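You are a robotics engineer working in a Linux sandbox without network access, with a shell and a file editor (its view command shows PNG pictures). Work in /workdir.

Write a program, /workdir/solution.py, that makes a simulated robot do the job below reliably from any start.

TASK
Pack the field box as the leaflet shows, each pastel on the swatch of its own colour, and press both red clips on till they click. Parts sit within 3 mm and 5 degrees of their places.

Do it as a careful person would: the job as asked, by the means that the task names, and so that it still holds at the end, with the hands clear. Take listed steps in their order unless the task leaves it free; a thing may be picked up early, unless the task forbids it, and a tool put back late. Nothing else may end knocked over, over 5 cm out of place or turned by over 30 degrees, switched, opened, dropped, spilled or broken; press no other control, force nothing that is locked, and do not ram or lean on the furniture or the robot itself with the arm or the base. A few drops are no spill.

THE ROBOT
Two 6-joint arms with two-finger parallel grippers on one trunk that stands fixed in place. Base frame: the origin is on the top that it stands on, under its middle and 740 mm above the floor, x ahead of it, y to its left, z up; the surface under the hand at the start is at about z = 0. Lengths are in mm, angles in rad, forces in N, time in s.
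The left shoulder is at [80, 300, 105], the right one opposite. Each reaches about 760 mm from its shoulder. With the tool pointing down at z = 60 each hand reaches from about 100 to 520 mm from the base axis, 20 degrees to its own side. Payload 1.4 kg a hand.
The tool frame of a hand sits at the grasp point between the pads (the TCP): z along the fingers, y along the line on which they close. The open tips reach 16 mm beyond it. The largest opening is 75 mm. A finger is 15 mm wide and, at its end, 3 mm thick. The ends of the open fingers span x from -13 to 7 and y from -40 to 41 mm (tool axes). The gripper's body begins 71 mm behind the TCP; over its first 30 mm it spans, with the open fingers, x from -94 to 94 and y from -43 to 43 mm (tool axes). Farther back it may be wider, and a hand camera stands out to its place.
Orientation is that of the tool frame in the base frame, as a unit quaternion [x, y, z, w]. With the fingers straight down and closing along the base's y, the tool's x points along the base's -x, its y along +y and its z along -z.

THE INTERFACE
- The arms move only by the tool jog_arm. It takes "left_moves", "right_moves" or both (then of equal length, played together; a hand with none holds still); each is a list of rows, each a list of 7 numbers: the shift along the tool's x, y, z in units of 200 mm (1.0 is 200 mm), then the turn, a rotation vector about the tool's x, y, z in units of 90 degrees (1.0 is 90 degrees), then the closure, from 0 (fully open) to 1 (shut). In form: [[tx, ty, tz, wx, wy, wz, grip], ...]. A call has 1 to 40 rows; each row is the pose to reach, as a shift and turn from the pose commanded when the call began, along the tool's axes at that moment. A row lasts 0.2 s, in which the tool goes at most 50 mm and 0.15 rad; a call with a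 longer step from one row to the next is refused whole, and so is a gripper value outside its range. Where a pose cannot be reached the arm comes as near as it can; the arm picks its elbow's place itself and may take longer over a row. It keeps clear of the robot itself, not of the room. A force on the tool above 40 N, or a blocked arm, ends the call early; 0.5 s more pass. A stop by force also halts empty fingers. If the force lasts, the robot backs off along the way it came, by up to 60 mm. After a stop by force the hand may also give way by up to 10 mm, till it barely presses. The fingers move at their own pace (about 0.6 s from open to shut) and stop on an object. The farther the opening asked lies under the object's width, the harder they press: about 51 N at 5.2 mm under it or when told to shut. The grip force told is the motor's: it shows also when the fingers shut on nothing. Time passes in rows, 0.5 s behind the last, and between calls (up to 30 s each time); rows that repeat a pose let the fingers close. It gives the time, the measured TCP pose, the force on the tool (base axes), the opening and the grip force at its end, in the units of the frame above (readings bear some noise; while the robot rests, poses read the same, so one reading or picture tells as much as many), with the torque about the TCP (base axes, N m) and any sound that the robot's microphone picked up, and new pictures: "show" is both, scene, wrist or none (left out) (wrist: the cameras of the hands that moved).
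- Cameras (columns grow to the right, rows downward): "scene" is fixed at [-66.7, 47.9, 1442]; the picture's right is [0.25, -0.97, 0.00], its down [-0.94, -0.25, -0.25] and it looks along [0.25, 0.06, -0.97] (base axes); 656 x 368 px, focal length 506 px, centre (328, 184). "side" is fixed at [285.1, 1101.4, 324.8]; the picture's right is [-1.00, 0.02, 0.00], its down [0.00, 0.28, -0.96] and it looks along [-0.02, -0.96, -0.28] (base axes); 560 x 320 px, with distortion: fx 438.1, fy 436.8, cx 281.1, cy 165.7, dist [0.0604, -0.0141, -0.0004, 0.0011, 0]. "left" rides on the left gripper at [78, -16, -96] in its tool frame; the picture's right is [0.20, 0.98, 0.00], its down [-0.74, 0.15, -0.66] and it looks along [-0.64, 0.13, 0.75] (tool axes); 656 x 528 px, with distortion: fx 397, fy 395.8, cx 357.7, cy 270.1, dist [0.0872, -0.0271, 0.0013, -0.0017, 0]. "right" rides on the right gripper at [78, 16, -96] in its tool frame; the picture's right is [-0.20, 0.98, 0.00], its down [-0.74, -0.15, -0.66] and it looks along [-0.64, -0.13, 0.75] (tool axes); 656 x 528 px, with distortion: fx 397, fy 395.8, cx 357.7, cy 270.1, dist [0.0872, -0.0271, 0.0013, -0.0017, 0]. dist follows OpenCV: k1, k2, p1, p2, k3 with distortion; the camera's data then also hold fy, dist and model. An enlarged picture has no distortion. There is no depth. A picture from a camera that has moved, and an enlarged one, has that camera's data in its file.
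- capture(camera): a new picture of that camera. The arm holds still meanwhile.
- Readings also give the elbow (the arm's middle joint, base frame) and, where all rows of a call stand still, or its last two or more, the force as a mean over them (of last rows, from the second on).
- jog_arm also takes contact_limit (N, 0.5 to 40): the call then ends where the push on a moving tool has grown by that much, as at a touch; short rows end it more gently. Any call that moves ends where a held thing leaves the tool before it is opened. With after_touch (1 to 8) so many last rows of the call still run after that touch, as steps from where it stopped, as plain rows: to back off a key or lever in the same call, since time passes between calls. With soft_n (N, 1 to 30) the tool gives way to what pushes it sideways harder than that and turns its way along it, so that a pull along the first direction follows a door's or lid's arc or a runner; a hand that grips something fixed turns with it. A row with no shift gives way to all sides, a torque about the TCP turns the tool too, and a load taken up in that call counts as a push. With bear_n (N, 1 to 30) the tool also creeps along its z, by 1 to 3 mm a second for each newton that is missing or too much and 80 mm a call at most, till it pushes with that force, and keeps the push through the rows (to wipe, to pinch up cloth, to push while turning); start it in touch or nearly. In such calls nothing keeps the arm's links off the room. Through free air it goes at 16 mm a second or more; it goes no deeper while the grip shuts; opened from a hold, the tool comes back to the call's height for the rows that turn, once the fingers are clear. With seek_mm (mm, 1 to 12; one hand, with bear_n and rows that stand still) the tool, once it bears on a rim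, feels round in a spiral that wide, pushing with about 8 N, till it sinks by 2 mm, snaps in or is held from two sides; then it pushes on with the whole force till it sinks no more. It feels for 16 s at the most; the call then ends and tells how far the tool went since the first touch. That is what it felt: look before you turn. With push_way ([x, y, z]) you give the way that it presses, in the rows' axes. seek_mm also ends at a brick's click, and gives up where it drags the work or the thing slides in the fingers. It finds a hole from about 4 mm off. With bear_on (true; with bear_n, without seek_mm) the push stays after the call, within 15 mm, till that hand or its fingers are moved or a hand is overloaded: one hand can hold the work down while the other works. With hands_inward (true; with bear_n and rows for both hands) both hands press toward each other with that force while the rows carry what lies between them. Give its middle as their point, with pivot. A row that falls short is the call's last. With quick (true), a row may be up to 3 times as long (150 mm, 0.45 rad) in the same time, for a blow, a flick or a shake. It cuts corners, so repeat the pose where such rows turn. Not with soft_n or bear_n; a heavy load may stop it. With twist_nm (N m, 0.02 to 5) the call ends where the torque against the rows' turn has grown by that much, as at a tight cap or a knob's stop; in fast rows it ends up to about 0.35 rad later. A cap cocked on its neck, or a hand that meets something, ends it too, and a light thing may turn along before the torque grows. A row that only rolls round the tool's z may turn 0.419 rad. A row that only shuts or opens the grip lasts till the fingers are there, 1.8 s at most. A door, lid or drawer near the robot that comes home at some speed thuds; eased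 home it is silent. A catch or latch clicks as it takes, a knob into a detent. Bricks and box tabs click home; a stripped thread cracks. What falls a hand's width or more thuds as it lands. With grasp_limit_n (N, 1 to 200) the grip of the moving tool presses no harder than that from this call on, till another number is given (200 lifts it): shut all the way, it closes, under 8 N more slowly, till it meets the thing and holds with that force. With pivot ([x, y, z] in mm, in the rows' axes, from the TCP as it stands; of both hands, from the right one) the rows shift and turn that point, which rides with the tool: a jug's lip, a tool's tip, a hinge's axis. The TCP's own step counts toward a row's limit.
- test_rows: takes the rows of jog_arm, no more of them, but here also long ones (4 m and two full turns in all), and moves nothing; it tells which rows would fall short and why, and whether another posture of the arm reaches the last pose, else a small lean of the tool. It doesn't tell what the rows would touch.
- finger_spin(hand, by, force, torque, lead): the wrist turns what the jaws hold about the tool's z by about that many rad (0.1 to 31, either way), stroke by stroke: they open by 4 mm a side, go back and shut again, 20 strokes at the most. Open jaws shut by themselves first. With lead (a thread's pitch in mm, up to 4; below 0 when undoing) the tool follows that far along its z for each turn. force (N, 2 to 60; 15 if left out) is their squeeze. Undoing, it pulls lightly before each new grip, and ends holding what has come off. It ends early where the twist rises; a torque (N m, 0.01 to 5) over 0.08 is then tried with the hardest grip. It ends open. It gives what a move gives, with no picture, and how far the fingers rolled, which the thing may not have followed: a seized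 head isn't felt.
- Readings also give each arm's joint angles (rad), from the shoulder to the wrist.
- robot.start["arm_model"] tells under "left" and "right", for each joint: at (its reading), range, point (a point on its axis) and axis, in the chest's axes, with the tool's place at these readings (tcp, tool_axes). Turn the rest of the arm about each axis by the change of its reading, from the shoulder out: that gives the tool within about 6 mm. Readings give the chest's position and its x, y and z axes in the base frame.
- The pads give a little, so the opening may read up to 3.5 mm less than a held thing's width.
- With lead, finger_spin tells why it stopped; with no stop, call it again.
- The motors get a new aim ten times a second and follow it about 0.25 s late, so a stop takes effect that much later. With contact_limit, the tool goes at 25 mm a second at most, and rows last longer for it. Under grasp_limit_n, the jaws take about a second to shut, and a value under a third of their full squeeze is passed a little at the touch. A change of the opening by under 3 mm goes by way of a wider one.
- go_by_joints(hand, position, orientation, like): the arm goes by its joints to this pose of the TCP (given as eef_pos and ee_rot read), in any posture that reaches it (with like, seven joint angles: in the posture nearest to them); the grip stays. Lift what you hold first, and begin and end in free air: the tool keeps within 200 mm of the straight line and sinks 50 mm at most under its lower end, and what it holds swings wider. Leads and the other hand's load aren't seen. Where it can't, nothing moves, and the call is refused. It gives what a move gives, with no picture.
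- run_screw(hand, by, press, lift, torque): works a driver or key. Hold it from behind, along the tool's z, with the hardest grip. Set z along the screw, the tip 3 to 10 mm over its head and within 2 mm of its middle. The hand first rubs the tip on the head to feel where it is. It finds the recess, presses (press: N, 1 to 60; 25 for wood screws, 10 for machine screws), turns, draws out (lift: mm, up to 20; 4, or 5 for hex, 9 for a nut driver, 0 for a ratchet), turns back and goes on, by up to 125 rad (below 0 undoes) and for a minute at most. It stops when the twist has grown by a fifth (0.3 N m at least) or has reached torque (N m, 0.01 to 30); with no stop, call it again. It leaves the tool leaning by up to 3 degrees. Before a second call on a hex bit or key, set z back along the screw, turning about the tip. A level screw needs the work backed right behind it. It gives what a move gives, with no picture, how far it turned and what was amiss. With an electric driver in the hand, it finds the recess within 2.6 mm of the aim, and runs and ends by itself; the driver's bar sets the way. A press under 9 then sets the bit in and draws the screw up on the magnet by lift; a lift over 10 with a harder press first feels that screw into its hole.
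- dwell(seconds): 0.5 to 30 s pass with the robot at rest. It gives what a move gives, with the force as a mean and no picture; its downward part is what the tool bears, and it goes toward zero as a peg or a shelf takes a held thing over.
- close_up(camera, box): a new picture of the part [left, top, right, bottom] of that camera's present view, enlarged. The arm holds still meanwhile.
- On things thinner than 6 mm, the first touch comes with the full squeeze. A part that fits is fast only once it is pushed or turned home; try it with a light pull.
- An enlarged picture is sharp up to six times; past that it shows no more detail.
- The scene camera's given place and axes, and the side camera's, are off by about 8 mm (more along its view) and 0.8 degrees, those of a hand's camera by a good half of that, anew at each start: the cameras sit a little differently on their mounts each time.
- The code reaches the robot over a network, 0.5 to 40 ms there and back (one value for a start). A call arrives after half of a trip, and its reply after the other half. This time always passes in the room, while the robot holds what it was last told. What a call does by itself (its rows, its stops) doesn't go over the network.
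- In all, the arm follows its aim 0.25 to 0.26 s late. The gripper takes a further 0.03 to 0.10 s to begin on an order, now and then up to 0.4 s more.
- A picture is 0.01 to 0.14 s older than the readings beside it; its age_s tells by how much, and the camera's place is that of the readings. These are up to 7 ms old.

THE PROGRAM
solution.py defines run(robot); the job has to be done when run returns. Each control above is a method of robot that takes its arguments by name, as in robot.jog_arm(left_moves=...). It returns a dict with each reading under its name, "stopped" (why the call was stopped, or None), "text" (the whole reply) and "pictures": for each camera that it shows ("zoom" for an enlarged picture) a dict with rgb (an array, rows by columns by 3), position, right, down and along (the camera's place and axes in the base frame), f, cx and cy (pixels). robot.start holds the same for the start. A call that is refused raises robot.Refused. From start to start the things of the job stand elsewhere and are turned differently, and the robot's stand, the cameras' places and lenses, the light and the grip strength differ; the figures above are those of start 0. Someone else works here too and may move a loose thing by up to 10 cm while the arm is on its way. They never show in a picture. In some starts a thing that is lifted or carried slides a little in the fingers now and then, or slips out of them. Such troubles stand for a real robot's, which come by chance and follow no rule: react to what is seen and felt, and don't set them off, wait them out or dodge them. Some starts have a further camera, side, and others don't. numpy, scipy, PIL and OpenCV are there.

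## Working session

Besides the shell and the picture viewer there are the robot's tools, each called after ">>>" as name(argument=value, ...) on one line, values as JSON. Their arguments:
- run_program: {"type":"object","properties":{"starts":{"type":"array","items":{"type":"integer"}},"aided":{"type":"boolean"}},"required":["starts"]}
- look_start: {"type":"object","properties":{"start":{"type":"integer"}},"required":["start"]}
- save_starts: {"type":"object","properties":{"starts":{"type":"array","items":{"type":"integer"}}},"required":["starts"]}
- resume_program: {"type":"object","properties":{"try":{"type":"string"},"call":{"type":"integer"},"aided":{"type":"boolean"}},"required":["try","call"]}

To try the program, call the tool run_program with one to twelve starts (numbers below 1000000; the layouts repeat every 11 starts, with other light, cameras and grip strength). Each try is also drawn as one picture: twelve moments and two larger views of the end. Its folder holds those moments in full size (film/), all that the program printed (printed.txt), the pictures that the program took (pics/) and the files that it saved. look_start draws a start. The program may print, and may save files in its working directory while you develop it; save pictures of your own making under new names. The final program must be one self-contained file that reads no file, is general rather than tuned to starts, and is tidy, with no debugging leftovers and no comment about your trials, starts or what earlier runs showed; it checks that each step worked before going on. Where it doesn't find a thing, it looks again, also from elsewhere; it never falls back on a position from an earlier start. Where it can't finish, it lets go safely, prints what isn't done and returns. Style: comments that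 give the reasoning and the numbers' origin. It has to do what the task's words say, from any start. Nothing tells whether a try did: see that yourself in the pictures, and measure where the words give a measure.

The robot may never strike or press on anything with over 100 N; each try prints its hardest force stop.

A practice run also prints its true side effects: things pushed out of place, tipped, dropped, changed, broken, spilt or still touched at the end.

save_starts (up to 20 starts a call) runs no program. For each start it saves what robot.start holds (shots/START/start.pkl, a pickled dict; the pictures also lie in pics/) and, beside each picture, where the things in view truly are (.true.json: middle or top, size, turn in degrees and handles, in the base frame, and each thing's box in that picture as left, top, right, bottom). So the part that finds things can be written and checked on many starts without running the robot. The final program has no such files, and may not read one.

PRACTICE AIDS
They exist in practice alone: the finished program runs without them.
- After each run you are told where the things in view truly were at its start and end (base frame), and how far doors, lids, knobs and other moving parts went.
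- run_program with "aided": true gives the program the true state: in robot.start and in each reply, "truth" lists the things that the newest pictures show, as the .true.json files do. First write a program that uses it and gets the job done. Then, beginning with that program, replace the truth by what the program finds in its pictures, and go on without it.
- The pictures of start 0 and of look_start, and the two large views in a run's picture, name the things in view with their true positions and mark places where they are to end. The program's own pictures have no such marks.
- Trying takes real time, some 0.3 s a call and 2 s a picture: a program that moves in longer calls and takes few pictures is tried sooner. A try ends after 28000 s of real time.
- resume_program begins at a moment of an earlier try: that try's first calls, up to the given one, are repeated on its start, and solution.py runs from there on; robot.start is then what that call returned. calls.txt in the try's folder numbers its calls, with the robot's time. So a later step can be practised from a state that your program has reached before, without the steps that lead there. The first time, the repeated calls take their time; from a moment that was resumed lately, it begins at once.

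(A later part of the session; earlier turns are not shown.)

View /workdir/v/a.jpg

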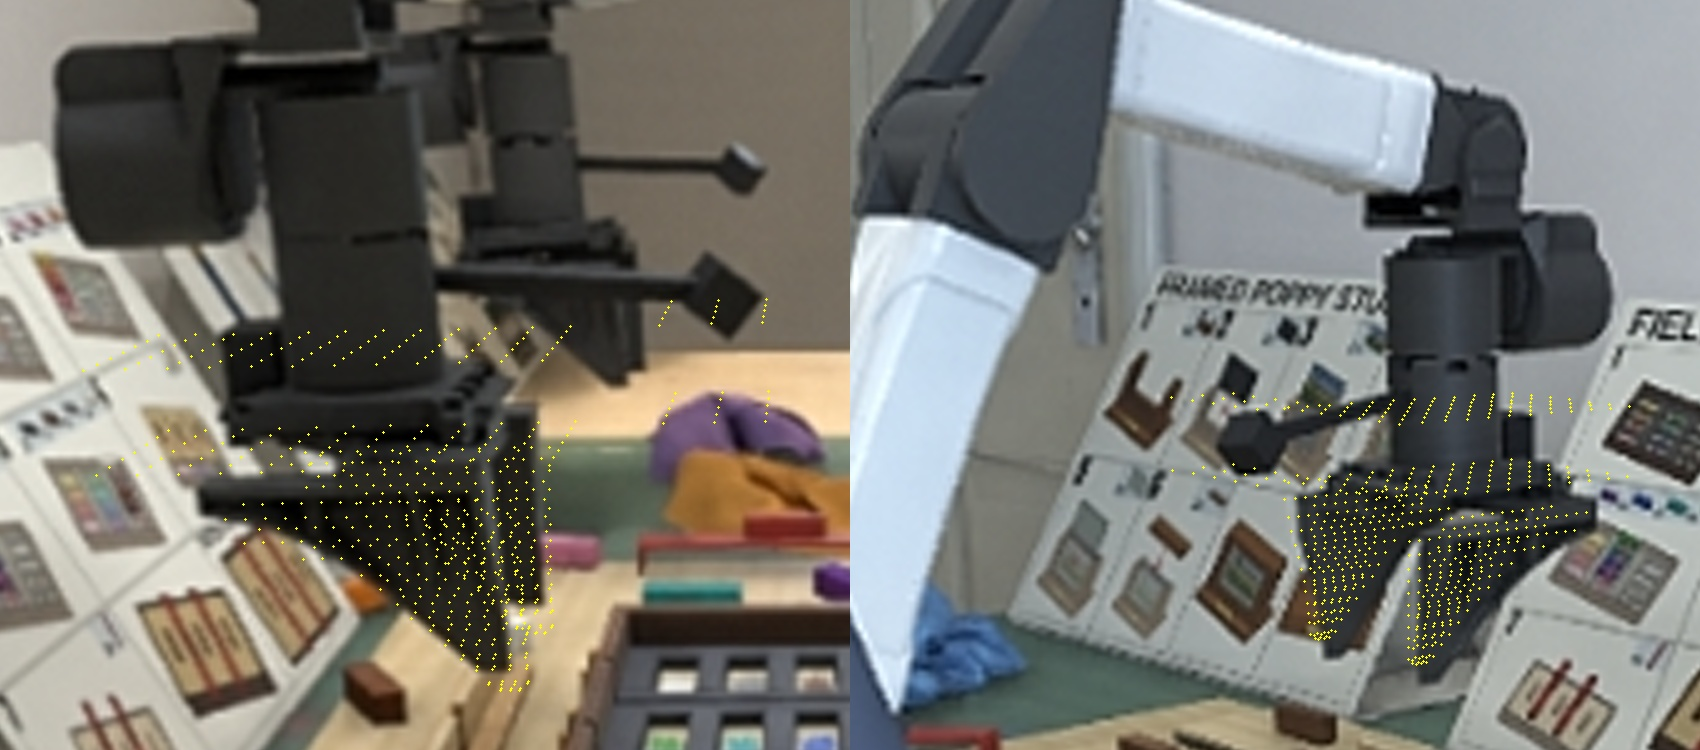

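```bash
cd /workdir; ls; ls src dev; cat build.sh env.sh; wc -l src/*
```

```text
__pycache__
build.sh
dev
env.sh
mont.py
pics
runs
shots
solution.py
src
start0
v
dev:
ba.py
e1.py
e2.py
e3.py
e4.py
e5.py
ed.py
fit0.py
hook.py
k0.py
kin.py
lib.py
mv.py
ov.sh
replay.py
rf.py
rr.py
t1.py
t10.py
t11.py
t12.py
t13.py
t14.py
t15.py
t16.py
t17.py
t18.py
t19.py
t2.py
t20.py
t21.py
t22.py
t23.py
t24.py
t25.py
t26.py
t27.py
t28.py
t29.py
t3.py
t30.py
t31.py
t32.py
t33.py
t34.py
t35.py
t36.py
t37.py
t38.py
t4.py
t5.py
t6.py
t7.py
t8.py
t9.py
tr.sh
vis0.py
x1.py
x2.py

src:
a_geom.py
b_kit.py
c_fit.py
d_find.py
e_arm.py
f_plan.py
g_job.py
h_work.py
#!/bin/bash
# build.sh [python line]  -> dev build ; build.sh final -> clean build
cd /workdir
if [ "$1" = final ]; then cat src/*.py > solution.py; else (cat src/*.py dev/hook.py; echo "$1") > solution.py; fi
python3 -m py_compile solution.py && wc -l solution.py
export MALLOC_TRIM_THRESHOLD_=1000000000 MALLOC_MMAP_THRESHOLD_=1000000000 OPENBLAS_NUM_THREADS=1
   85 src/a_geom.py
  154 src/b_kit.py
  253 src/c_fit.py
  296 src/d_find.py
  245 src/e_arm.py
  172 src/f_plan.py
  163 src/g_job.py
  340 src/h_work.py
 1708 total
```

```bash
cd /workdir; cat src/a_* src/b_*
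```

```text
"""Pack the field box: two dividers, twelve pastels, three covers, two clips.

The scene camera tells roughly where everything lies. The arms' readings are some degrees
off, so each arm is first calibrated on the box, and every grasp and every insertion is then
steered by fitting block models of the parts to the edges in that hand's own picture.
Lengths are in mm, angles in rad unless a name or call says degrees.
"""
import itertools

import cv2
import numpy as np
from scipy.optimize import least_squares, linear_sum_assignment
from scipy.spatial import ConvexHull
from scipy.spatial.transform import Rotation


class Setback(Exception):
    """A step did not work; the scene is looked at anew and the step tried again."""


# ---------------------------------------------------------------- poses (4 x 4 matrices)

def rot(vector):
    return cv2.Rodrigues(np.asarray(vector, float))[0]


def rotvec(R):
    return Rotation.from_matrix(R).as_rotvec()


def pose(place=(0, 0, 0), R=np.eye(3)):
    T = np.eye(4)
    T[:3, :3], T[:3, 3] = R, place
    return T


def turn(x=0, y=0, z=0):
    """A pure turn, given as a rotation vector in degrees."""
    return pose(R=rot(np.radians([x, y, z])))


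def inv(T):
    return pose(-T[:3, :3].T @ T[:3, 3], T[:3, :3].T)


def apply(T, points):
    return np.asarray(points, float) @ T[:3, :3].T + T[:3, 3]


def nudge(step):
    """The pose for six numbers: a shift, then a rotation vector."""
    return pose(step[:3], rot(step[3:]))


def gap(A, B):
    """The six numbers that lead from A to B, in A's axes."""
    D = inv(A) @ B
    return np.r_[D[:3, 3], rotvec(D[:3, :3])]


def spread(x, y, z, roll, pitch, yaw):
    """Standard deviations of a pose, given in mm and degrees."""
    return np.r_[x, y, z, np.radians([roll, pitch, yaw])]


def unit(v):
    return v / (np.linalg.norm(v, axis=-1, keepdims=True) + 1e-9)


def grid(*axes):
    return np.stack(np.meshgrid(*axes, indexing='ij'), -1).reshape(-1, len(axes))


def heading(T):
    return np.degrees(np.arctan2(T[1, 0], T[0, 0]))


def levelled(T, like):
    """T's place and heading, with the height and tilt of another pose."""
    return pose((*(T - like)[:2, 3], 0)) @ like @ turn(z=heading(T) - heading(like))


DOWN = turn(y=180)      # the tool with its fingers straight down, closing along y


# ---------------------------------------------------------------- the kit
# Every part is a stack of blocks with its origin in the middle of its underside and x along
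# its length. Sizes and colours (sRGB, on a face that looks up) were measured in close-ups.

WALNUT, FOAM, PAPER = (119, 91, 77), (87, 89, 95), (145, 133, 110)
BRASS, PLYWOOD, LIME = (180, 140, 55), (185, 164, 127), (209, 190, 156)
LINING, CLIP_RED, FINGER_GREY = (38, 38, 40), (156, 62, 59), (52, 52, 52)
BOARD, BOARD_TOP = (170, 150, 116), 8           # the board that most of the kit lies on
PALETTE = {                                     # in the leaflet's order, bay after bay
    'pink': (212, 141, 173), 'red': (186, 50, 56), 'orange': (196, 114, 49),
    'yellow': (212, 186, 50), 'purple': (110, 65, 154), 'blue': (47, 83, 187),
    'teal': (41, 146, 151), 'green': (71, 138, 69), 'black': (41, 41, 44),
    'brown': (107, 70, 51), 'grey': (133, 134, 140), 'white': (218, 218, 215)}

BAY, ROW = 92, 33                               # pitch of the bays (x) and of the pockets (y)
FLOOR, SWATCH, FOAM_TOP, RIM = 8, 12.3, 19.8, 39.8      # heights in the box
POCKETS = grid([-BAY, 0, BAY], ROW * (np.arange(4) - 1.5))


def block(x, y, z, colour, radius=0.3):
    """Low corner, high corner, colour, edge radius. A lone number spans both sides of 0."""
    x, y = ((-v, v) if np.isscalar(v) else sorted(v) for v in (x, y))
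    return (x[0], y[0], z[0], x[1], y[1], z[1], *colour, radius)


def box_blocks():
    """The empty box. Its lead-in chamfers (1.5 wide, 3 deep) are modelled as steps."""
    blocks = [block(144, 84, (0, FLOOR), WALNUT)]
    for s in (-1, 1):
        blocks += [block((s * 134.8, s * 144), 84, (FLOOR, RIM - 3), WALNUT),
                   block((s * 136.3, s * 144), 84, (FLOOR, RIM), WALNUT),
                   block(136.3, (s * 79.3, s * 84), (FLOOR, RIM), WALNUT)]
        for x, u in grid([-BAY / 2, BAY / 2], [-1, 1]):
            blocks.append(block((x + u * 12.9, x + u * 16.8), (s * 84, s * 88), (20, RIM), BRASS))
    for x in (-BAY, 0, BAY):
        low, high = max(x - 42.6, -134.8), min(x + 42.6, 134.8)
        for s in (-1, 1):
            blocks += [block((low, high), (s * 75, s * 79.3), (FLOOR, RIM - 3), WALNUT),
                       block((low + 1.5, high - 1.5), (s * 76.5, s * 79.3), (FLOOR, RIM), WALNUT),
                       block((x + s * 29.2, low if s < 0 else high), 75, (FLOOR, FOAM_TOP), FOAM)]
        ribs = np.r_[-75, grid(POCKETS[:4, 1], [-9.5, 9.5]).sum(1), 75].reshape(-1, 2)
        blocks += [block((x - 29.2, x + 29.2), rib, (FLOOR, FOAM_TOP), FOAM) for rib in ribs]
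        blocks.append(block((x - 30, x + 30), 70, (FLOOR, SWATCH - 0.1), FOAM))
    blocks += [block((x - 28, x + 28), (y - 8.7, y + 8.7), (FLOOR, SWATCH), PAPER, 0)
               for x, y in POCKETS]
    return np.array(blocks)


def swatch_colour(part):
    """A swatch is a scribble with about a fifth of the paper showing."""
    return 0.8 * part.mark[6:9] + 0.2 * np.array(PAPER)


def pastel_blocks(colour):
    return np.array([block(28, 8.5, (0, 17), colour, 1.5)])


BOX = box_blocks()
DIVIDER = np.array([block(78, 3, (0, 30), LIME, 0.4)])
COVER = np.array([block(73.9, 41.9, (0, 9), LINING, 1.5), block(74, 42, (6, 10), PLYWOOD, 0.5),
                  block(22, 7, (10, 28), WALNUT, 1.5)])
CLIP = np.array([block(88.3, 12, (16, 20), CLIP_RED, 0.8), block(25, 6, (20, 34), CLIP_RED, 1.5)]
                + [block((s * 84.8, s * 88.3), 12, (0, 16), CLIP_RED) for s in (-1, 1)])
RACK = np.array([block(86, 16, (0, 11), BOARD)])        # the rails that a divider stands between
BOX_HULL = np.array([block(144, 84, (0, SWATCH), WALNUT)]       # coarse, for keeping clear
                    + [block((s * 134.8, s * 144), 84, (0, RIM), WALNUT) for s in (-1, 1)]
                    + [block(144, (s * 75, s * 86), (0, RIM), WALNUT) for s in (-1, 1)])


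class Part:
    """A thing to be packed, what is known of it, and how it is handled.

    seat    its pose in the box when packed
    mark    the block whose top face it is searched by
    hold    the block that the fingers hold it by; `tip`: the fingertips' height on it
    along   how far from the middle it may be held, toward the end that the camera is on
    entry   how far above its seat it first meets the box
    """

    def __init__(self, kind, name, blocks, seat, mark, hold, tip, along, entry, force):
        self.kind, self.name, self.blocks, self.seat = kind, name, blocks, seat
        self.mark, self.hold, self.tip, self.along = blocks[mark], blocks[hold], tip, along
        self.entry, self.force = entry, force
        # Held by the ends of its handle, a cover or clip lies across the hand's picture, which
        # then shows both of its ends and both walls. Held by the sides, only one end would show.
        self.side = 90 if kind in ('cover', 'clip') else 0
        self.T = None           # where it lies loose, if that is known
        self.last = None        # else where it was lost sight of
        self.misses = 0         # how often it has failed to go in
        self.packed = False


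KINDS = 'divider', 'pastel', 'cover', 'clip'     # the leaflet's four steps


def kit():
    """All parts in the leaflet's order."""
    def across(x, z):
        return pose((x, 0, z)) @ turn(z=90)
    # A divider is held off its middle so that the camera sees one end. A pastel is held by its
    # upper half, which stands out of the foam, and gently, being chalk.
    return ([Part('divider', f'divider {k + 1}', DIVIDER, across(x, FLOOR), 0, 0, 15, (24, 32), RIM - FLOOR, 30)
             for k, x in enumerate((-BAY / 2, BAY / 2))]
            + [Part('pastel', f'{name} pastel', pastel_blocks(colour), pose((x, y, SWATCH)), 0, 0, 8,
                    (0, -9, 9, -17, 17), FOAM_TOP - SWATCH, 15)
               for (name, colour), (x, y) in zip(PALETTE.items(), POCKETS)]
            + [Part('cover', f'cover {k + 1}', COVER, across(x, RIM - 10), 2, 2, 13.5, (0,), 10, 30)
               for k, x in enumerate((-BAY, 0, BAY))]
            + [Part('clip', f'clip {k + 1}', CLIP, across(x, RIM - 16), 0, 1, 22.5, (0,), 16, 45)
               for k, x in enumerate((-BAY / 2, BAY / 2))])


def moved(blocks, T):
    """Blocks after a shift and quarter turns."""
    a, b = apply(T, blocks[:, :3]), apply(T, blocks[:, 3:6])
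    return np.c_[np.minimum(a, b), np.maximum(a, b), blocks[:, 6:]]


def corners(blocks):
    return np.array([list(itertools.product(*zip(b[:3], b[3:6]))) for b in blocks])


# The outline of a finger as its camera sees it, from the root over the tip and back along the
# fin: tool x, distance outward from the pad, tool z.
FINGER = np.array([
    (7, 25, -53), (7, 7.9, -13.3), (7, 2.6, 14), (3.1, 2.4, 15.8), (-0.3, 0, 16), (-3.3, 0, 15.3),
    (-6.6, 0, 13.5), (-11.2, 0, 7.1), (-16.1, 0, 2.6), (-20.7, 0.35, -3.3), (-25.6, 0.55, -9),
    (-32, 1.2, -13.6), (-36, 1.3, -20), (-40.7, 1.65, -26), (-46.4, 2, -31.8)])


def finger(points, side, opening):
    return (np.asarray(points, float) + [0, opening / 2, 0]) * [1, side, 1]


def hand_points(opening):
    """Points on the hand's underside, closer together toward the fingertips."""
    slices = [(15.5, -3, 4, 2.6), (13, -7, 7, 3), (7, -11, 7, 4.2), (2.5, -16, 7, 5), (-3, -21, 7, 6),
              (-9, -26, 7, 7), (-14, -32, 7, 8.2), (-20, -36, 7, 11), (-26, -41, 7, 13.5),
              (-32, -47, 7, 16), (-39, -66, 7, 19), (-46, -85, 7, 22), (-55, -90, 7, 25)]
    side = np.vstack([grid(np.linspace(a, b, int((b - a) / 7) + 2), [0, thick], [z]) for z, a, b, thick in slices])
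    body = grid(np.linspace(-138, 20, 12), np.linspace(-45, 45, 7), [-68, -105])
    camera = grid([60, 78, 96], [-34, -17, 0, 17, 34], [-80, -115])
    return np.vstack([finger(side, -1, opening), finger(side, 1, opening), body, camera])


def hand_solids(opening):
    """Convex pieces, as their corners in the tool frame, that block the hand camera's view."""
    tip = np.r_[FINGER[1:10], [(7, 0, 16), (7, 0, -13.3), (-25, 6, -13.3)]]
    root = np.r_[FINGER[:2], FINGER[9:], [(7, 0, -13.3), (7, 0, -60), (7, 25, -60), (-85, 2, -46),
                                          (-85, 25, -55), (-25, 6, -13.3), (-85, 0, -60)]]
    body = grid([-140, -12], [-70, 70], [-58, -150])
    return [finger(p, s, opening) for p in (tip, root) for s in (-1, 1)] + [body]
```

```bash
cd /workdir; cat src/c_*
```

```text
# ---------------------------------------------------------------- fitting models to pictures

class View:
    """A picture without lens distortion, and the pose T of its camera."""

    def __init__(self, image, focal, centre, T, valid, gain=1.0):
        self.focal, self.centre = np.array(focal, float), np.array(centre, float)
        self.T, self.raw, self.valid, self.gain = T, image, valid, gain
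        self.image = cv2.GaussianBlur(image / np.float32(gain), (0, 0), 0.7)    # against grain
        self.solids = []        # whatever hides the scene, as half-spaces in the camera's frame

    @classmethod
    def of(cls, picture, T=None, gain=1.0):
        image = picture['rgb']
        valid = np.ones(image.shape[:2], np.uint8)
        focal = picture['f'], picture.get('fy', picture['f'])
        centre = picture['cx'] - 0.5, picture['cy'] - 0.5       # OpenCV counts pixel middles
        if 'dist' in picture:
            K = np.array([[focal[0], 0, centre[0]], [0, focal[1], centre[1]], [0, 0, 1]])
            maps = cv2.initUndistortRectifyMap(K, np.array(picture['dist'], float), None, K,
                                               valid.shape[::-1], cv2.CV_32FC1)
            image = cv2.remap(image, *maps, cv2.INTER_CUBIC, borderMode=cv2.BORDER_REPLICATE)
            valid = cv2.remap(valid, *maps, cv2.INTER_NEAREST)
        return cls(image, focal, centre, camera_pose(picture) if T is None else T, valid, gain)

    def project(self, points):
        p = apply(inv(self.T), points)
        return p[..., :2] / np.maximum(p[..., 2:], 1) * self.focal + self.centre

    def rays(self, pixels):
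        xy = (np.asarray(pixels, float) - self.centre) / self.focal
        return np.concatenate([xy, np.ones_like(xy[..., :1])], -1) @ self.T[:3, :3].T

    def on_level(self, pixels, z):
        d = self.rays(pixels)
        return self.T[:3, 3] + d * (z - self.T[2, 3]) / np.minimum(d[..., 2:], -1e-3)

    def colours(self, pixels):
        return sample(self.image, pixels)

    def hide(self, T, solids):
        """From now on skip what lies behind these convex pieces, given in the frame T."""
        self.solids += [ConvexHull(apply(inv(self.T) @ T, s)).equations for s in solids]

    def sees(self, points, margin=1.0):
        seen = sample(self.valid, self.project(points), cv2.INTER_NEAREST) > 0
        p = apply(inv(self.T), points)
        for planes in self.solids:
            rate = p @ planes[:, :3].T
            t = (margin - planes[:, 3]) / np.where(abs(rate) < 1e-9, 1e-9, rate)
            enter = np.where(rate < 0, t, 0).max(1)
            seen &= enter > np.where(rate >= 0, t, 1).min(1).clip(max=1)
        return seen & (p[:, 2] > 20)


def camera_pose(picture):
    U, _, V = np.linalg.svd(np.c_[picture['right'], picture['down'], picture['along']])
    return pose(picture['position'], U @ V)


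def sample(image, pixels, mode=cv2.INTER_LINEAR):
    """The image's values at any array of pixels; 0 outside of it."""
    pixels = np.asarray(pixels, np.float32)
    shape = pixels.shape[:-1] + image.shape[2:]
    if not pixels.size:
        return np.zeros(shape, image.dtype)
    rows = pixels.reshape(-1, pixels.shape[-2] if pixels.ndim > 2 else 1, 2)
    return cv2.remap(image, rows, None, mode).reshape(shape)


def cast(blocks, eye, points):
    """For the rays from the eye through the points: the block hit first (-1: none), and
    the colour seen there, with upright faces at 0.6 of a top face's brightness."""
    d = points - eye
    slope = (1 / np.where(abs(d) < 1e-9, 1e-9, d)).T
    depth, which, top = np.full(len(d), np.inf), np.full(len(d), -1), np.zeros(len(d), bool)
    for k, b in enumerate(blocks):
        low, high = (b[:3] - eye)[:, None] * slope, (b[3:6] - eye)[:, None] * slope
        near = np.minimum(low, high)
        enter = near.max(0)
        hit = (enter <= np.maximum(low, high).min(0)) & (enter > 0) & (enter < depth)
        depth[hit], which[hit], top[hit] = enter[hit], k, near[2, hit] == enter[hit]
    return which, blocks[which, 6:9] * np.where(top, 1, 0.6)[:, None]


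def likeness(seen, colour):
    """1 where a colour seen could be this one, shaded or with some glare; toward 0 where not."""
    colour = np.asarray(colour, np.float32)
    hue, tint = (c - c.mean(-1, keepdims=True) for c in (seen, colour))
    level = (seen.mean(-1) + 10) / (colour.mean(-1) + 10)
    shade = level.clip(0.4, 1.4)
    size = np.linalg.norm(tint, axis=-1)
    share = ((hue * tint).sum(-1) / (size ** 2 + 1)).clip(0.55 * shade.clip(max=1), 1.3 * shade)
    off = np.linalg.norm(hue - share[..., None] * tint, axis=-1)
    allowed = 4 + shade * (0.09 * colour.mean(-1) + 0.14 * size)
    return 1 / (1 + (off / allowed) ** 4 + (np.log(level / shade) / 0.35) ** 2)


class Edges:
    """Points on the edges of a model that a view should show, with the colours on both sides."""

    def __init__(self, view, T, points, along, outward, inner, outer):
        keep = view.sees(apply(T, points + outward)) & view.sees(apply(T, points - outward))
        self.view = view
        self.points, self.along, self.outward = points[keep], along[keep], outward[keep]
        self.inner, self.outer = inner[keep], outer[keep]       # outer is nan where not known

    @classmethod
    def of_blocks(cls, view, T, blocks, others=None):
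        """The blocks' edges every 3 mm; `others` hide and back them but are not fitted."""
        eye = apply(inv(T), view.T[:3, 3])
        rows = []
        for k, b in enumerate(blocks):
            for axis in range(3):
                half = (b[3 + axis] - b[axis]) / 2 - b[9] - 1
                count = int(half / 1.5)
                steps = ((np.arange(count) + 0.5) / max(count, 1) * 2 - 1) * half
                rows.append(grid([k], [axis], [-1, 1], [-1, 1], steps))
        k, axis, s1, s2, step = np.vstack(rows).T
        k, axis = k.astype(int), axis.astype(int)
        b, along = blocks[k], np.eye(3)[axis]
        n1, n2 = np.eye(3)[(axis + 1) % 3] * s1[:, None], np.eye(3)[(axis + 2) % 3] * s2[:, None]
        radius = b[:, 9:]
        core = (b[:, :3] + b[:, 3:6]) / 2 + along * step[:, None]
        core += ((b[:, 3:6] - b[:, :3]) / 2 - radius) * (n1 + n2)
        front1, front2 = (((eye - core) * n).sum(1, keepdims=True) > radius for n in (n1, n2))
        outward = unit(np.cross(along, eye - core))
        outward *= np.sign((outward * np.where(front1, n2, n1)).sum(1, keepdims=True))
        # A rounded edge shows at its middle between two faces in view, else at its outline.
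        points = core + radius * np.where(front1 & front2, (n1 + n2) / np.sqrt(2), outward)
        keep = (front1 | front2)[:, 0]
        keep[keep] = view.sees(apply(T, points[keep]))
        k, points, along, outward, radius = (a[keep] for a in (k, points, along, outward, radius))

        scene = blocks if others is None else np.vstack([blocks, others])
        pixel = np.linalg.norm(points - eye, axis=1, keepdims=True) / view.focal[0]
        keep = cast(scene, eye, points - outward * 0.05)[0] == k
        points, along, outward, radius, pixel = (a[keep] for a in (points, along, outward, radius, pixel))
        inner = cast(scene, eye, points - outward * 1.6 * pixel)[1]
        behind, outer = cast(scene, eye, points + outward * (1.6 * pixel + 0.42 * radius))
        keep = (behind < 0) | (np.linalg.norm(outer - inner, axis=1) > 20)
        outer[behind < 0] = np.nan
        return cls(view, T, *(a[keep] for a in (points, along, outward, inner, outer)))

    def scan(self, T, reach):
        """Rate the places up to `reach` mm to both sides of each point as its edge (0 to 1)."""
        view, R = self.view, T[:3, :3]
        points = apply(T, self.points)
        self.at = view.project(points)
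        tangent = unit(view.project(points + 0.1 * self.along @ R.T) - self.at)
        self.normal = tangent[:, ::-1] * [-1, 1]
        rate = ((view.project(points + 0.1 * self.outward @ R.T) - self.at) * self.normal).sum(1)
        self.normal *= np.sign(rate)[:, None]
        self.scale = abs(rate) * 10                                     # pixels per mm
        n = int(2 * reach * np.median(self.scale)) + 2
        self.offsets = np.arange(-n, n + 1) / 2                         # half-pixel steps
        line = self.at[:, None] + np.arange(-n - 5, n + 6)[:, None] / 2 * self.normal[:, None]
        seen = sum(view.colours(line + a * tangent[:, None]) for a in (-1.5, 0, 1.5)) / 3
        step = seen[:, 7:-3] - seen[:, 3:-7]
        known = ~np.isnan(self.outer[:, 0])
        self.strength = np.empty(step.shape[:2], np.float32)
        # Between two known colours the step must go the right way; against an unknown
        # background, the inner side must have the part's colour and the outer rather not.
        change = (self.outer - self.inner)[known]
        full = np.linalg.norm(change, axis=1, keepdims=True).clip(40, 110) * 0.3
        self.strength[known] = (step[known] * unit(change)[:, None]).sum(2).clip(0) / full
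        like = likeness(seen[~known], self.inner[~known, None])
        self.strength[~known] = (np.linalg.norm(step[~known], axis=2) / 18
                                 * like[:, :-10] * (1 - 0.5 * like[:, 10:]))
        inside = sample(view.valid, line, cv2.INTER_NEAREST)
        self.strength *= inside[:, :-10] * inside[:, 10:]

    def match(self, T, reach):
        """The plane through the camera and the best edge near each point, and a weight."""
        self.scan(T, reach)
        s, index = self.strength, np.arange(len(self.at))
        peak = (s[:, 1:-1] >= s[:, :-2]) & (s[:, 1:-1] > s[:, 2:])
        near = np.exp(-(self.offsets[1:-1] / (reach * self.scale[:, None] + 1)) ** 2)
        merit = peak * s[:, 1:-1].clip(max=1.5) * near
        k = merit.argmax(1) + 1
        before, best, after = s[index, k - 1], s[index, k], s[index, k + 1]
        offset = self.offsets[k] + ((before - after) / (before - 2 * best + after - 1e-9) / 4).clip(-1, 1)
        rays = self.view.rays(self.at + offset[:, None] * self.normal)
        self.planes = unit(np.cross(rays, self.along @ T[:3, :3].T))
        self.weight = (merit.max(1) > 0) * ((best - 0.2) / 0.6).clip(0, 1)

    def misses(self, T):
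        return ((apply(T, self.points) - self.view.T[:3, 3]) * self.planes).sum(1)


class Fit:
    """The pose T of a model that best explains the edges in some views, near a guess.

    `edges` gives the model's Edges for a view and a pose. `doubt` holds the standard deviations
    of the guess in the model's own axes. `support` is the share of the edges that were found
    where they should be; `sure` is the inverse covariance that the views alone give.
    """

    def __init__(self, views, edges, guess, doubt, start=None, reach=4.0, normal=2):
        self.T = guess if start is None else start
        self.support, self.count, self.sure = 0.0, 0, np.zeros((6, 6))
        for stage, width in enumerate([reach * 0.7 ** k for k in range(9) if reach * 0.7 ** k > 1] + [0.8]):
            if stage % 3 == 0:
                self.sets = [e for e in (edges(v, self.T) for v in views) if len(e.points) > 3]
                if not self.sets:
                    return
                if stage == 0 and start is None:
                    self.T = self.search(doubt, normal)
            for e in self.sets:
                e.match(self.T, width)
            for _ in range(3):
                self.improve(guess, doubt, width / 2)
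        found = np.concatenate([e.weight * (abs(e.misses(self.T)) < 0.5 + 0.7 / e.scale) for e in self.sets])
        self.support, self.count = found.mean(), len(found)

    def search(self, doubt, normal):
        """Try all shifts and turns within 2.5 deviations in the plane across one of the model's
        axes: the ground's plane for a part that lies, the pads' plane for one that is held."""
        e = self.sets[0]
        lever = np.r_[1, 1, 1, np.linalg.norm(np.cross(e.points[:, None], np.eye(3)), axis=2).max(0)]
        ways = [(normal + 1) % 3, (normal + 2) % 3, normal + 3]
        span = 2.5 * (doubt * lever)[ways]
        pitch = max(1.0, span.max() / 9)
        tries = grid(*(np.arange(-(s // pitch), s // pitch + 1) * pitch for s in span)) / lever[ways]
        e.scan(self.T, np.hypot(*span[:2]) + span[2] / 2)
        pick = slice(None, None, len(e.points) // 300 + 1)
        width = int(pitch * np.median(e.scale)) * 2 + 1
        merit = cv2.blur(cv2.dilate(e.strength[pick].clip(max=1), np.ones((1, width))), (width, 1))
        rates = np.c_[e.outward, np.cross(e.points, e.outward)][:, ways] * e.scale[:, None] * 2
        columns = (tries @ rates[pick].T + len(e.offsets) / 2).astype(int).clip(0, len(e.offsets) - 1)
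        score = merit[np.arange(len(merit)), columns].mean(1)
        step = np.zeros(6)
        step[ways] = tries[(score - 0.004 * ((tries / doubt[ways]) ** 2).sum(1)).argmax()]
        return self.T @ nudge(step)

    def improve(self, guess, doubt, tolerance):
        """One robust Gauss-Newton step. A point counts as good to 0.7 mm, although it is found
        far more finely, because neighbours share the model's errors."""
        self.sure, pull = np.zeros((6, 6)), np.zeros(6)
        for e in self.sets:
            miss, normals = e.misses(self.T), e.planes @ self.T[:3, :3]
            J = np.c_[normals, np.cross(e.points, normals)]
            weight = e.weight / (1 + (miss / tolerance) ** 2) / 0.7 ** 2
            self.sure += J.T @ (J * weight[:, None])
            pull -= J.T @ (weight * miss)
        pull += gap(self.T, guess) / doubt ** 2
        self.T = self.T @ nudge(np.linalg.solve(self.sure + np.diag(doubt ** -2.0), pull))


def fit_blocks(views, blocks, guess, doubt, others=None, **options):
    return Fit(views, lambda v, T: Edges.of_blocks(v, T, blocks, others), guess, doubt, **options)
```

```bash
cd /workdir; cat src/d_*
```

```text
# ---------------------------------------------------------------- finding parts anywhere

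class Overhead(View):
    """Pictures from one place, joined and turned into a view straight down on a region."""
    LEVEL = 20          # about the height of the parts' tops
    PIXEL = 1.25        # mm; a divider's top is then five pixels wide

    def __init__(self, views, low, high):
        eye = views[0].T[:3, 3]
        size = tuple(int(n) for n in (np.array(high) - low) / self.PIXEL)
        focal = (eye[2] - self.LEVEL) / self.PIXEL
        self.T, self.focal = pose(eye) @ turn(x=180), np.array([focal, focal])
        self.centre = np.array([eye[0] - low[0], high[1] - eye[1]]) / self.PIXEL
        image, valid = np.zeros((size[1], size[0], 3), np.uint8), np.zeros(size[::-1], np.uint8)
        rays = self.rays([(0, 0), (1, 0), (0, 1)])
        for v in views:
            K = np.array([[v.focal[0], 0, v.centre[0]], [0, v.focal[1], v.centre[1]], [0, 0, 1]])
            H = K @ v.T[:3, :3].T @ np.c_[rays[1] - rays[0], rays[2] - rays[0], rays[0]]
            inner = cv2.erode(v.valid, np.ones((5, 5)), borderValue=0)
            seen = cv2.warpPerspective(inner, H, size, flags=cv2.WARP_INVERSE_MAP) > 0
            image[seen] = cv2.warpPerspective(v.raw, H, size, flags=cv2.WARP_INVERSE_MAP | cv2.INTER_CUBIC)[seen]
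            valid[seen] = 1
        super().__init__(image, self.focal, self.centre, self.T, valid, views[0].gain)
        self.known, self.leaflets = np.zeros_like(valid), np.zeros_like(valid)      # not searched
        # For 16 directions: how clear an edge runs across it at or next to each pixel, 0 to 15.
        gx, gy = (cv2.Sobel(self.image, cv2.CV_32F, *d, scale=1 / 8) for d in ((1, 0), (0, 1)))
        xx, xy, yy = (cv2.transform(a * b, np.ones((1, 3))) for a, b in ((gx, gx), (gx, gy), (gy, gy)))
        self.across = []
        for angle in np.arange(16) * np.pi / 16:
            c, s = float(np.cos(angle)), float(np.sin(angle))
            power = 3 * (c * c * xx + 2 * c * s * xy + s * s * yy) - 2 * (xx + yy)
            clear = np.sqrt(power.clip(0))
            clear = (16.5 * clear / (clear + 7)).clip(max=15).astype(np.uint8)
            self.across.append(cv2.dilate(clear, np.ones((3, 3))))

    def rule_out(self, T, blocks):
        """Nothing else is to be found where this thing lies."""
        self.hide(T, corners(blocks))
        outline = cv2.convexHull(self.project(apply(T, corners(blocks))).reshape(-1, 2).astype(np.int32))
        cv2.fillConvexPoly(self.known, outline, 1)

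    def rectangles(self, top, count, ground=BOARD_TOP / 2):
        """The best places for the top face of this block, as (score, pose) with its part
        standing at that height. An edge behind a known thing counts as half seen."""
        level = top[5] + ground
        half = (top[3:5] - top[9] / 3) * self.focal[0] / (self.T[2, 3] - level)
        pad = int(np.hypot(*half)) + 2
        maps = [np.pad(np.where(self.known, 8, m), pad) for m in self.across]
        rows, columns = self.valid.shape
        best, which = np.zeros((rows, columns), np.uint16), np.zeros((rows, columns), np.uint8)
        angles = np.linspace(0, np.pi, int(min(half[0], 70) * 1.2), endpoint=False)
        for index, angle in enumerate(angles):
            axes = np.array([[np.cos(angle), np.sin(angle)], [-np.sin(angle), np.cos(angle)]])
            pairs = []
            for k in (0, 1):
                edge = maps[int(round(angle / np.pi * 16) + 8 * k) % 16]
                sides = []
                for sign in (-1, 1):
                    total = np.zeros((rows, columns), np.uint8)
                    for t in np.linspace(-1, 1, 8) * max(half[1 - k] - 3, 0.5):
                        u, v = np.round(pad + sign * half[k] * axes[k] + t * axes[1 - k]).astype(int)
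                        total += edge[v:v + rows, u:u + columns]
                    sides.append(total)
                pairs.append(cv2.multiply(*sides, scale=1 / 60))
            score = cv2.multiply(*pairs, dtype=cv2.CV_16U)
            which = cv2.max(which, cv2.compare(score, best, cv2.CMP_GT) & index)
            best = cv2.max(best, score)
        best[cv2.erode(self.leaflets | self.known, np.ones((7, 7))) > 0] = 0
        found = []
        for _ in range(count):
            _, score, _, (u, v) = cv2.minMaxLoc(best)
            cv2.circle(best, (u, v), int(min(half[1], 12)) + 3, 0, -1)
            place = self.on_level((u, v), level) - [0, 0, top[5]]
            found.append(((score / 240 ** 2) ** 0.25, pose(place) @ turn(z=-np.degrees(angles[which[v, u]]))))
        return found


class Plan(Overhead):
    """The scene camera's view of the table, which also tells free ground from clutter."""

    def __init__(self, views, low, high):
        super().__init__(views, low, high)
        self.grounds = self.bare_ground()
        if self.grounds[1].any():       # the board serves as the colour reference
            self.image *= np.float32(BOARD / np.median(self.image[self.grounds[1] > 0], 0)).clip(0.6, 1.6)
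        self.leaflets = self.find_leaflets()

    def bare_ground(self):
        """Masks of the two commonest tints within the arms' easy reach: table and board.
        Tints are used since shadows and patches of sun change them little."""
        smooth = cv2.blur(self.image, (3, 3)) + 3
        tint = (smooth[..., :2] / smooth.sum(2, keepdims=True) * 200).astype(np.uint8)
        rest = (self.valid > 0) & (smooth[..., 1] > 35)
        reach = int(self.project((500, 0, self.LEVEL))[0])
        masks = []
        for _ in range(2):
            counts = cv2.calcHist([tint[:, :reach]], [0, 1], rest[:, :reach].astype(np.uint8), [200, 200], [0, 200] * 2)
            peak = np.array(cv2.minMaxLoc(cv2.GaussianBlur(counts, (0, 0), 1))[3][::-1])
            mask = rest & (np.linalg.norm((tint - peak.astype(np.float32)) / [6, 3.5], axis=2) < 1)
            masks.append((np.linalg.norm(peak - 200 * np.array(BOARD[:2]) / sum(BOARD)), mask))
            rest = rest & ~mask
        return [mask.astype(np.uint8) for _, mask in sorted(masks, key=lambda m: -m[0])]

    def find_leaflets(self):
        """A leaflet is a big patch of white beyond the board, with holes where its pictures are."""
        white = self.image.min(2) > np.maximum(0.82 * self.image.max(2), 112)
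        white = cv2.morphologyEx(white & ~(self.grounds[0] | self.grounds[1]), cv2.MORPH_OPEN, np.ones((3, 3)))
        outlines = cv2.findContours(cv2.dilate(white, np.ones((3, 3))), cv2.RETR_EXTERNAL, cv2.CHAIN_APPROX_SIMPLE)[0]
        mask = np.zeros_like(self.valid)
        for hull in map(cv2.convexHull, outlines):
            if cv2.contourArea(hull) > 5000 and self.on_level(hull.mean((0, 1)), 0)[0] > 300:
                cv2.fillConvexPoly(mask, hull, 1)
        return mask

    def ground_shares(self, points):
        """How many of these points show the bare table, and how many the bare board."""
        pixels = self.project(points)
        return np.array([sample(mask, pixels, cv2.INTER_NEAREST).mean() for mask in self.grounds])

    def even(self, points):
        """Whether no edge runs through these points."""
        pixels = self.project(points)
        return (np.max([sample(m, pixels, cv2.INTER_NEAREST) for m in self.across[::2]], 0) > 7).mean() < 0.04

    def grounded(self, T, blocks):
        """T moved along the line of sight to the height of the ground round the part."""
        table, board = self.ground_shares(apply(T, ring(blocks))) + 0.01
        sight = T[:3, 3] - self.T[:3, 3]
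        return pose(sight * (BOARD_TOP * board / (table + board) - T[2, 3]) / sight[2]) @ T

    def map_clutter(self):
        """Note the big things that are neither ground nor known, and where the leaflets begin."""
        other = self.valid & ~(self.grounds[0] | self.grounds[1] | cv2.dilate(self.known, np.ones((5, 5))))
        other = cv2.morphologyEx(other & ~self.leaflets, cv2.MORPH_CLOSE, np.ones((5, 5)))
        other = cv2.morphologyEx(other, cv2.MORPH_OPEN, np.ones((29, 29)))      # stains are smaller
        self.distances = [cv2.distanceTransform((mask == 0).astype(np.uint8), cv2.DIST_L2, 3) * self.PIXEL
                          for mask in (self.leaflets, other)]
        first = np.where(self.leaflets.any(1), self.leaflets.argmax(1), 9999).astype(np.float32)
        first = cv2.erode(first[:, None], np.ones((161, 1)))[:, 0]
        self.feet = self.on_level(np.c_[first, np.arange(len(first))], 0)[:, 0]

    def clutter_gap(self, points):
        """How far points are from that clutter. Leaflets lean back from their lower edge at
        about 57 degrees; anything else, such as a cloth, is taken to be 45 mm high."""
        def pixels(z):
            return self.project(np.c_[points[:, :2], z]).clip(0, np.array(self.valid.shape[::-1]) - 1.01)
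        ground = pixels(np.zeros(len(points)))
        behind = points[:, 0] - self.feet[ground[:, 1].astype(int)]
        beside = sample(self.distances[0], pixels(1.54 * behind.clip(0)))
        above = 0.545 * points[:, 2] - 0.84 * behind
        to_leaflet = np.where(beside > 0, np.maximum(beside, above), above)
        return np.minimum(to_leaflet - 3, np.maximum(sample(self.distances[1], ground), points[:, 2] - 45))


def colour_at(view, T, x, y, z):
    """The median colour on a patch of a part, or None where it is hidden."""
    points = apply(T, grid(x, y, [z]))
    points = points[view.sees(points)]
    return np.median(view.colours(view.project(points)), 0) if len(points) > 3 else None


def swatch_colours(view, box):
    return [colour_at(view, box, np.linspace(x - 13, x + 13, 9), [y - 3, y, y + 3], SWATCH) for x, y in POCKETS]


def colour_distance(seen, colour):
    """In deviations. Sun and shade change the brightness by some 13 %, the tint by some 5 %."""
    sheen = 15 + 0.3 * np.max(colour, -1, keepdims=True)      # swamps a strong colour's weak channels
    d = np.log(seen + sheen) - np.log(colour + sheen)
    level = d.mean(-1, keepdims=True)
    return np.sqrt((((d - level) / 0.05) ** 2).sum(-1) + (level[..., 0] / 0.13) ** 2)


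def surface(view, T, blocks):
    """Points spread over the box that are in view, and the colours that they should show."""
    points = grid(np.arange(-150, 151, 5.3), np.arange(-90, 91, 4.1), [FOAM_TOP])
    points = points[view.sees(apply(T, points), 3)]
    which, colours = cast(blocks, apply(inv(T), view.T[:3, 3]), points)
    return apply(T, points[which >= 0]), colours[which >= 0]


def camera_gain(view, T):
    """By how much a camera shows the empty box's foam and walls brighter, per colour."""
    points, colours = surface(view, T, BOX)
    plain = (colours == FOAM).all(1) | (colours == WALNUT).all(1)
    return view.gain * np.median(view.colours(view.project(points[plain])) / colours[plain], 0)


def colour_misfit(seen, colours):
    """The share of many points whose tint or relative brightness is wrong, from logarithms."""
    level = (seen - colours).mean(-1, keepdims=True)
    tint = (((seen - colours - level) / 0.2) ** 2).sum(-1, keepdims=True)
    return (tint + ((level - np.median(level, -2, keepdims=True)) / 0.5) ** 2).clip(max=1).mean((-2, -1))


def pocket_off(view, T, blocks):
    """Whether the box's colours fit better one pocket or one bay away, where edges look the same."""
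    misfits = []
    for shift in ((0, 0, 0), (0, ROW, 0), (0, -ROW, 0), (BAY, 0, 0), (-BAY, 0, 0)):
        points, colours = surface(view, T @ pose(shift), blocks)
        seen = view.colours(view.project(points))
        misfits.append(colour_misfit(np.log(seen + 15), np.log(colours + 15)) if len(points) > 100 else 1)
    return min(misfits) < 0.8 * misfits[0]


def match_box(view, T, blocks, doubt):
    """The pose near T at which the box's colours fit the picture best. Its edges alone would not
    do from afar, since they repeat with the pockets. Random poses are tried, the best kept and
    varied, each time by less; a variation is sized by how far it moves the picture."""
    points, colours = surface(view, T, blocks)
    if len(points) < 50:
        return T
    random = np.random.default_rng(0)
    pick = random.permutation(len(points))[:350]
    points, colours = apply(inv(T), points[pick]), np.log(colours[pick] + 15).astype(np.float32)
    rates = np.array([view.project(apply(T @ nudge(step / 100), points)) - view.project(apply(T, points))
                      for step in np.diag(doubt)]).reshape(6, -1) * 100

    def misfit(image, steps):
        moves = steps * doubt
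        placed = points @ Rotation.from_rotvec(moves[:, 3:]).as_matrix().transpose(0, 2, 1) + moves[:, None, :3]
        return colour_misfit(sample(image, view.project(apply(T, placed))), colours) + 0.001 * (steps ** 2).sum(1)
    best = np.zeros((1, 6))
    for pixels, count in ((1000, 5000), (16, 2000), (11, 1500), (7, 1000), (4, 600), (2, 400)):
        shape = np.linalg.inv(rates @ rates.T / len(points) / (pixels / 2) ** 2 + np.eye(6))
        steps = np.resize(best, (count, 6)) + random.multivariate_normal(np.zeros(6), shape, count)
        image = np.log(cv2.GaussianBlur(view.image, (0, 0), min(pixels / 4, 4)) + 15)
        costs = np.concatenate([misfit(image, some) for some in np.split(steps, count // 50)])
        best = steps[np.argsort(costs)[:count // 50]]
    return T @ nudge(best[0] * doubt)


def footprint(blocks, margin, step=6.0):
    """Points that cover the ground under these blocks and a margin round them."""
    low, high = blocks[:, :2].min(0) - margin, blocks[:, 3:5].max(0) + margin
    return grid(*(np.linspace(a, b, int((b - a) / step) + 2) for a, b in zip(low, high)), [0])


def ring(blocks):
    points = footprint(blocks, 16)
    return points[(abs(points[:, :2]) > blocks[:, 3:5].max(0) + 7).any(1)]


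def top_points(part):
    """Points on the face that a part is searched by, clear of its edges."""
    x, y, z = part.mark[3:6]
    return grid(np.linspace(5 - x, x - 5, 9), np.linspace(-1, 1, 3) * max(y - 5, 1), [z])


def paint(view, points):
    """The colour of a patch and how mottled it is (1: as by grain), or None if it is mostly hidden.
    A part is of one colour all over, which tells it from swatches and print."""
    seen = view.colours(view.project(points[view.sees(points)]))
    if len(seen) < 0.35 * len(points):
        return None, np.inf
    colour = np.median(seen, 0)
    return colour, np.percentile(np.linalg.norm(seen - colour, axis=1), 75) / (0.06 * colour.max() + 5)


def sightings(plan, parts):
    """Where the plan shows these parts of one kind: a pose or None for each."""
    model = parts[0]
    patch, surround = top_points(model), ring(model.blocks)
    colours = np.array([p.mark[6:9] for p in parts])
    found = []
    for shape, T in plan.rectangles(model.mark, 250 if model.kind in ('pastel', 'cover') else 60):
        colour, mottle = paint(plan, apply(T, patch))
        # Bare ground round it tells a part from pictures on the leaflets and from the box.
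        bare = plan.ground_shares(apply(T, surround)).sum()
        cost = 8 * (1 - shape) + 1.5 * mottle + 8 * max(0.55 - bare, 0)
        if cost < 9 and cost + colour_distance(colour, colours).min() < 9:
            found.append((cost, colour, T))
    found.sort(key=lambda f: f[0] + colour_distance(f[1], colours).min())
    kept = []
    for cost, colour, T in found[:3 * len(parts) + 6]:
        blocks = pastel_blocks(colour) if model.kind == 'pastel' else model.blocks
        fit = fit_blocks([plan], blocks, plan.grounded(T, blocks), spread(2.5, 2, 1, 2, 3, 3), reach=3)
        kept.append((cost + 8 * (1 - fit.support), colour, fit.T))
    kept.sort(key=lambda f: f[0] + colour_distance(f[1], colours).min())
    apart = []
    for cost, colour, T in kept:
        size = model.blocks[:, 3:5].max(0) * [1.7, 1.5] + [0, 3]
        if all((abs(apply(inv(other), T[:3, 3])[:2]) > size).any() for _, _, other in apart):
            apart.append((cost, colour, T))
    costs = np.array([cost + colour_distance(colour, colours) for cost, colour, _ in apart]).reshape(-1, len(parts))
    for column, part in enumerate(parts):       # parts that look alike keep their places
        for row, (_, _, T) in enumerate(apart):
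            costs[row, column] -= 0.2 * (part.T is not None and np.linalg.norm(gap(part.T, T)[:3]) < 20)
    costs = np.vstack([costs, np.full((len(parts),) * 2, 11.0)])        # rows for "not seen"
    rows, columns = linear_sum_assignment(costs)
    poses = [None] * len(parts)
    for row, column in zip(rows, columns):
        poses[column] = apart[row][2] if row < len(apart) else None
    return poses
```

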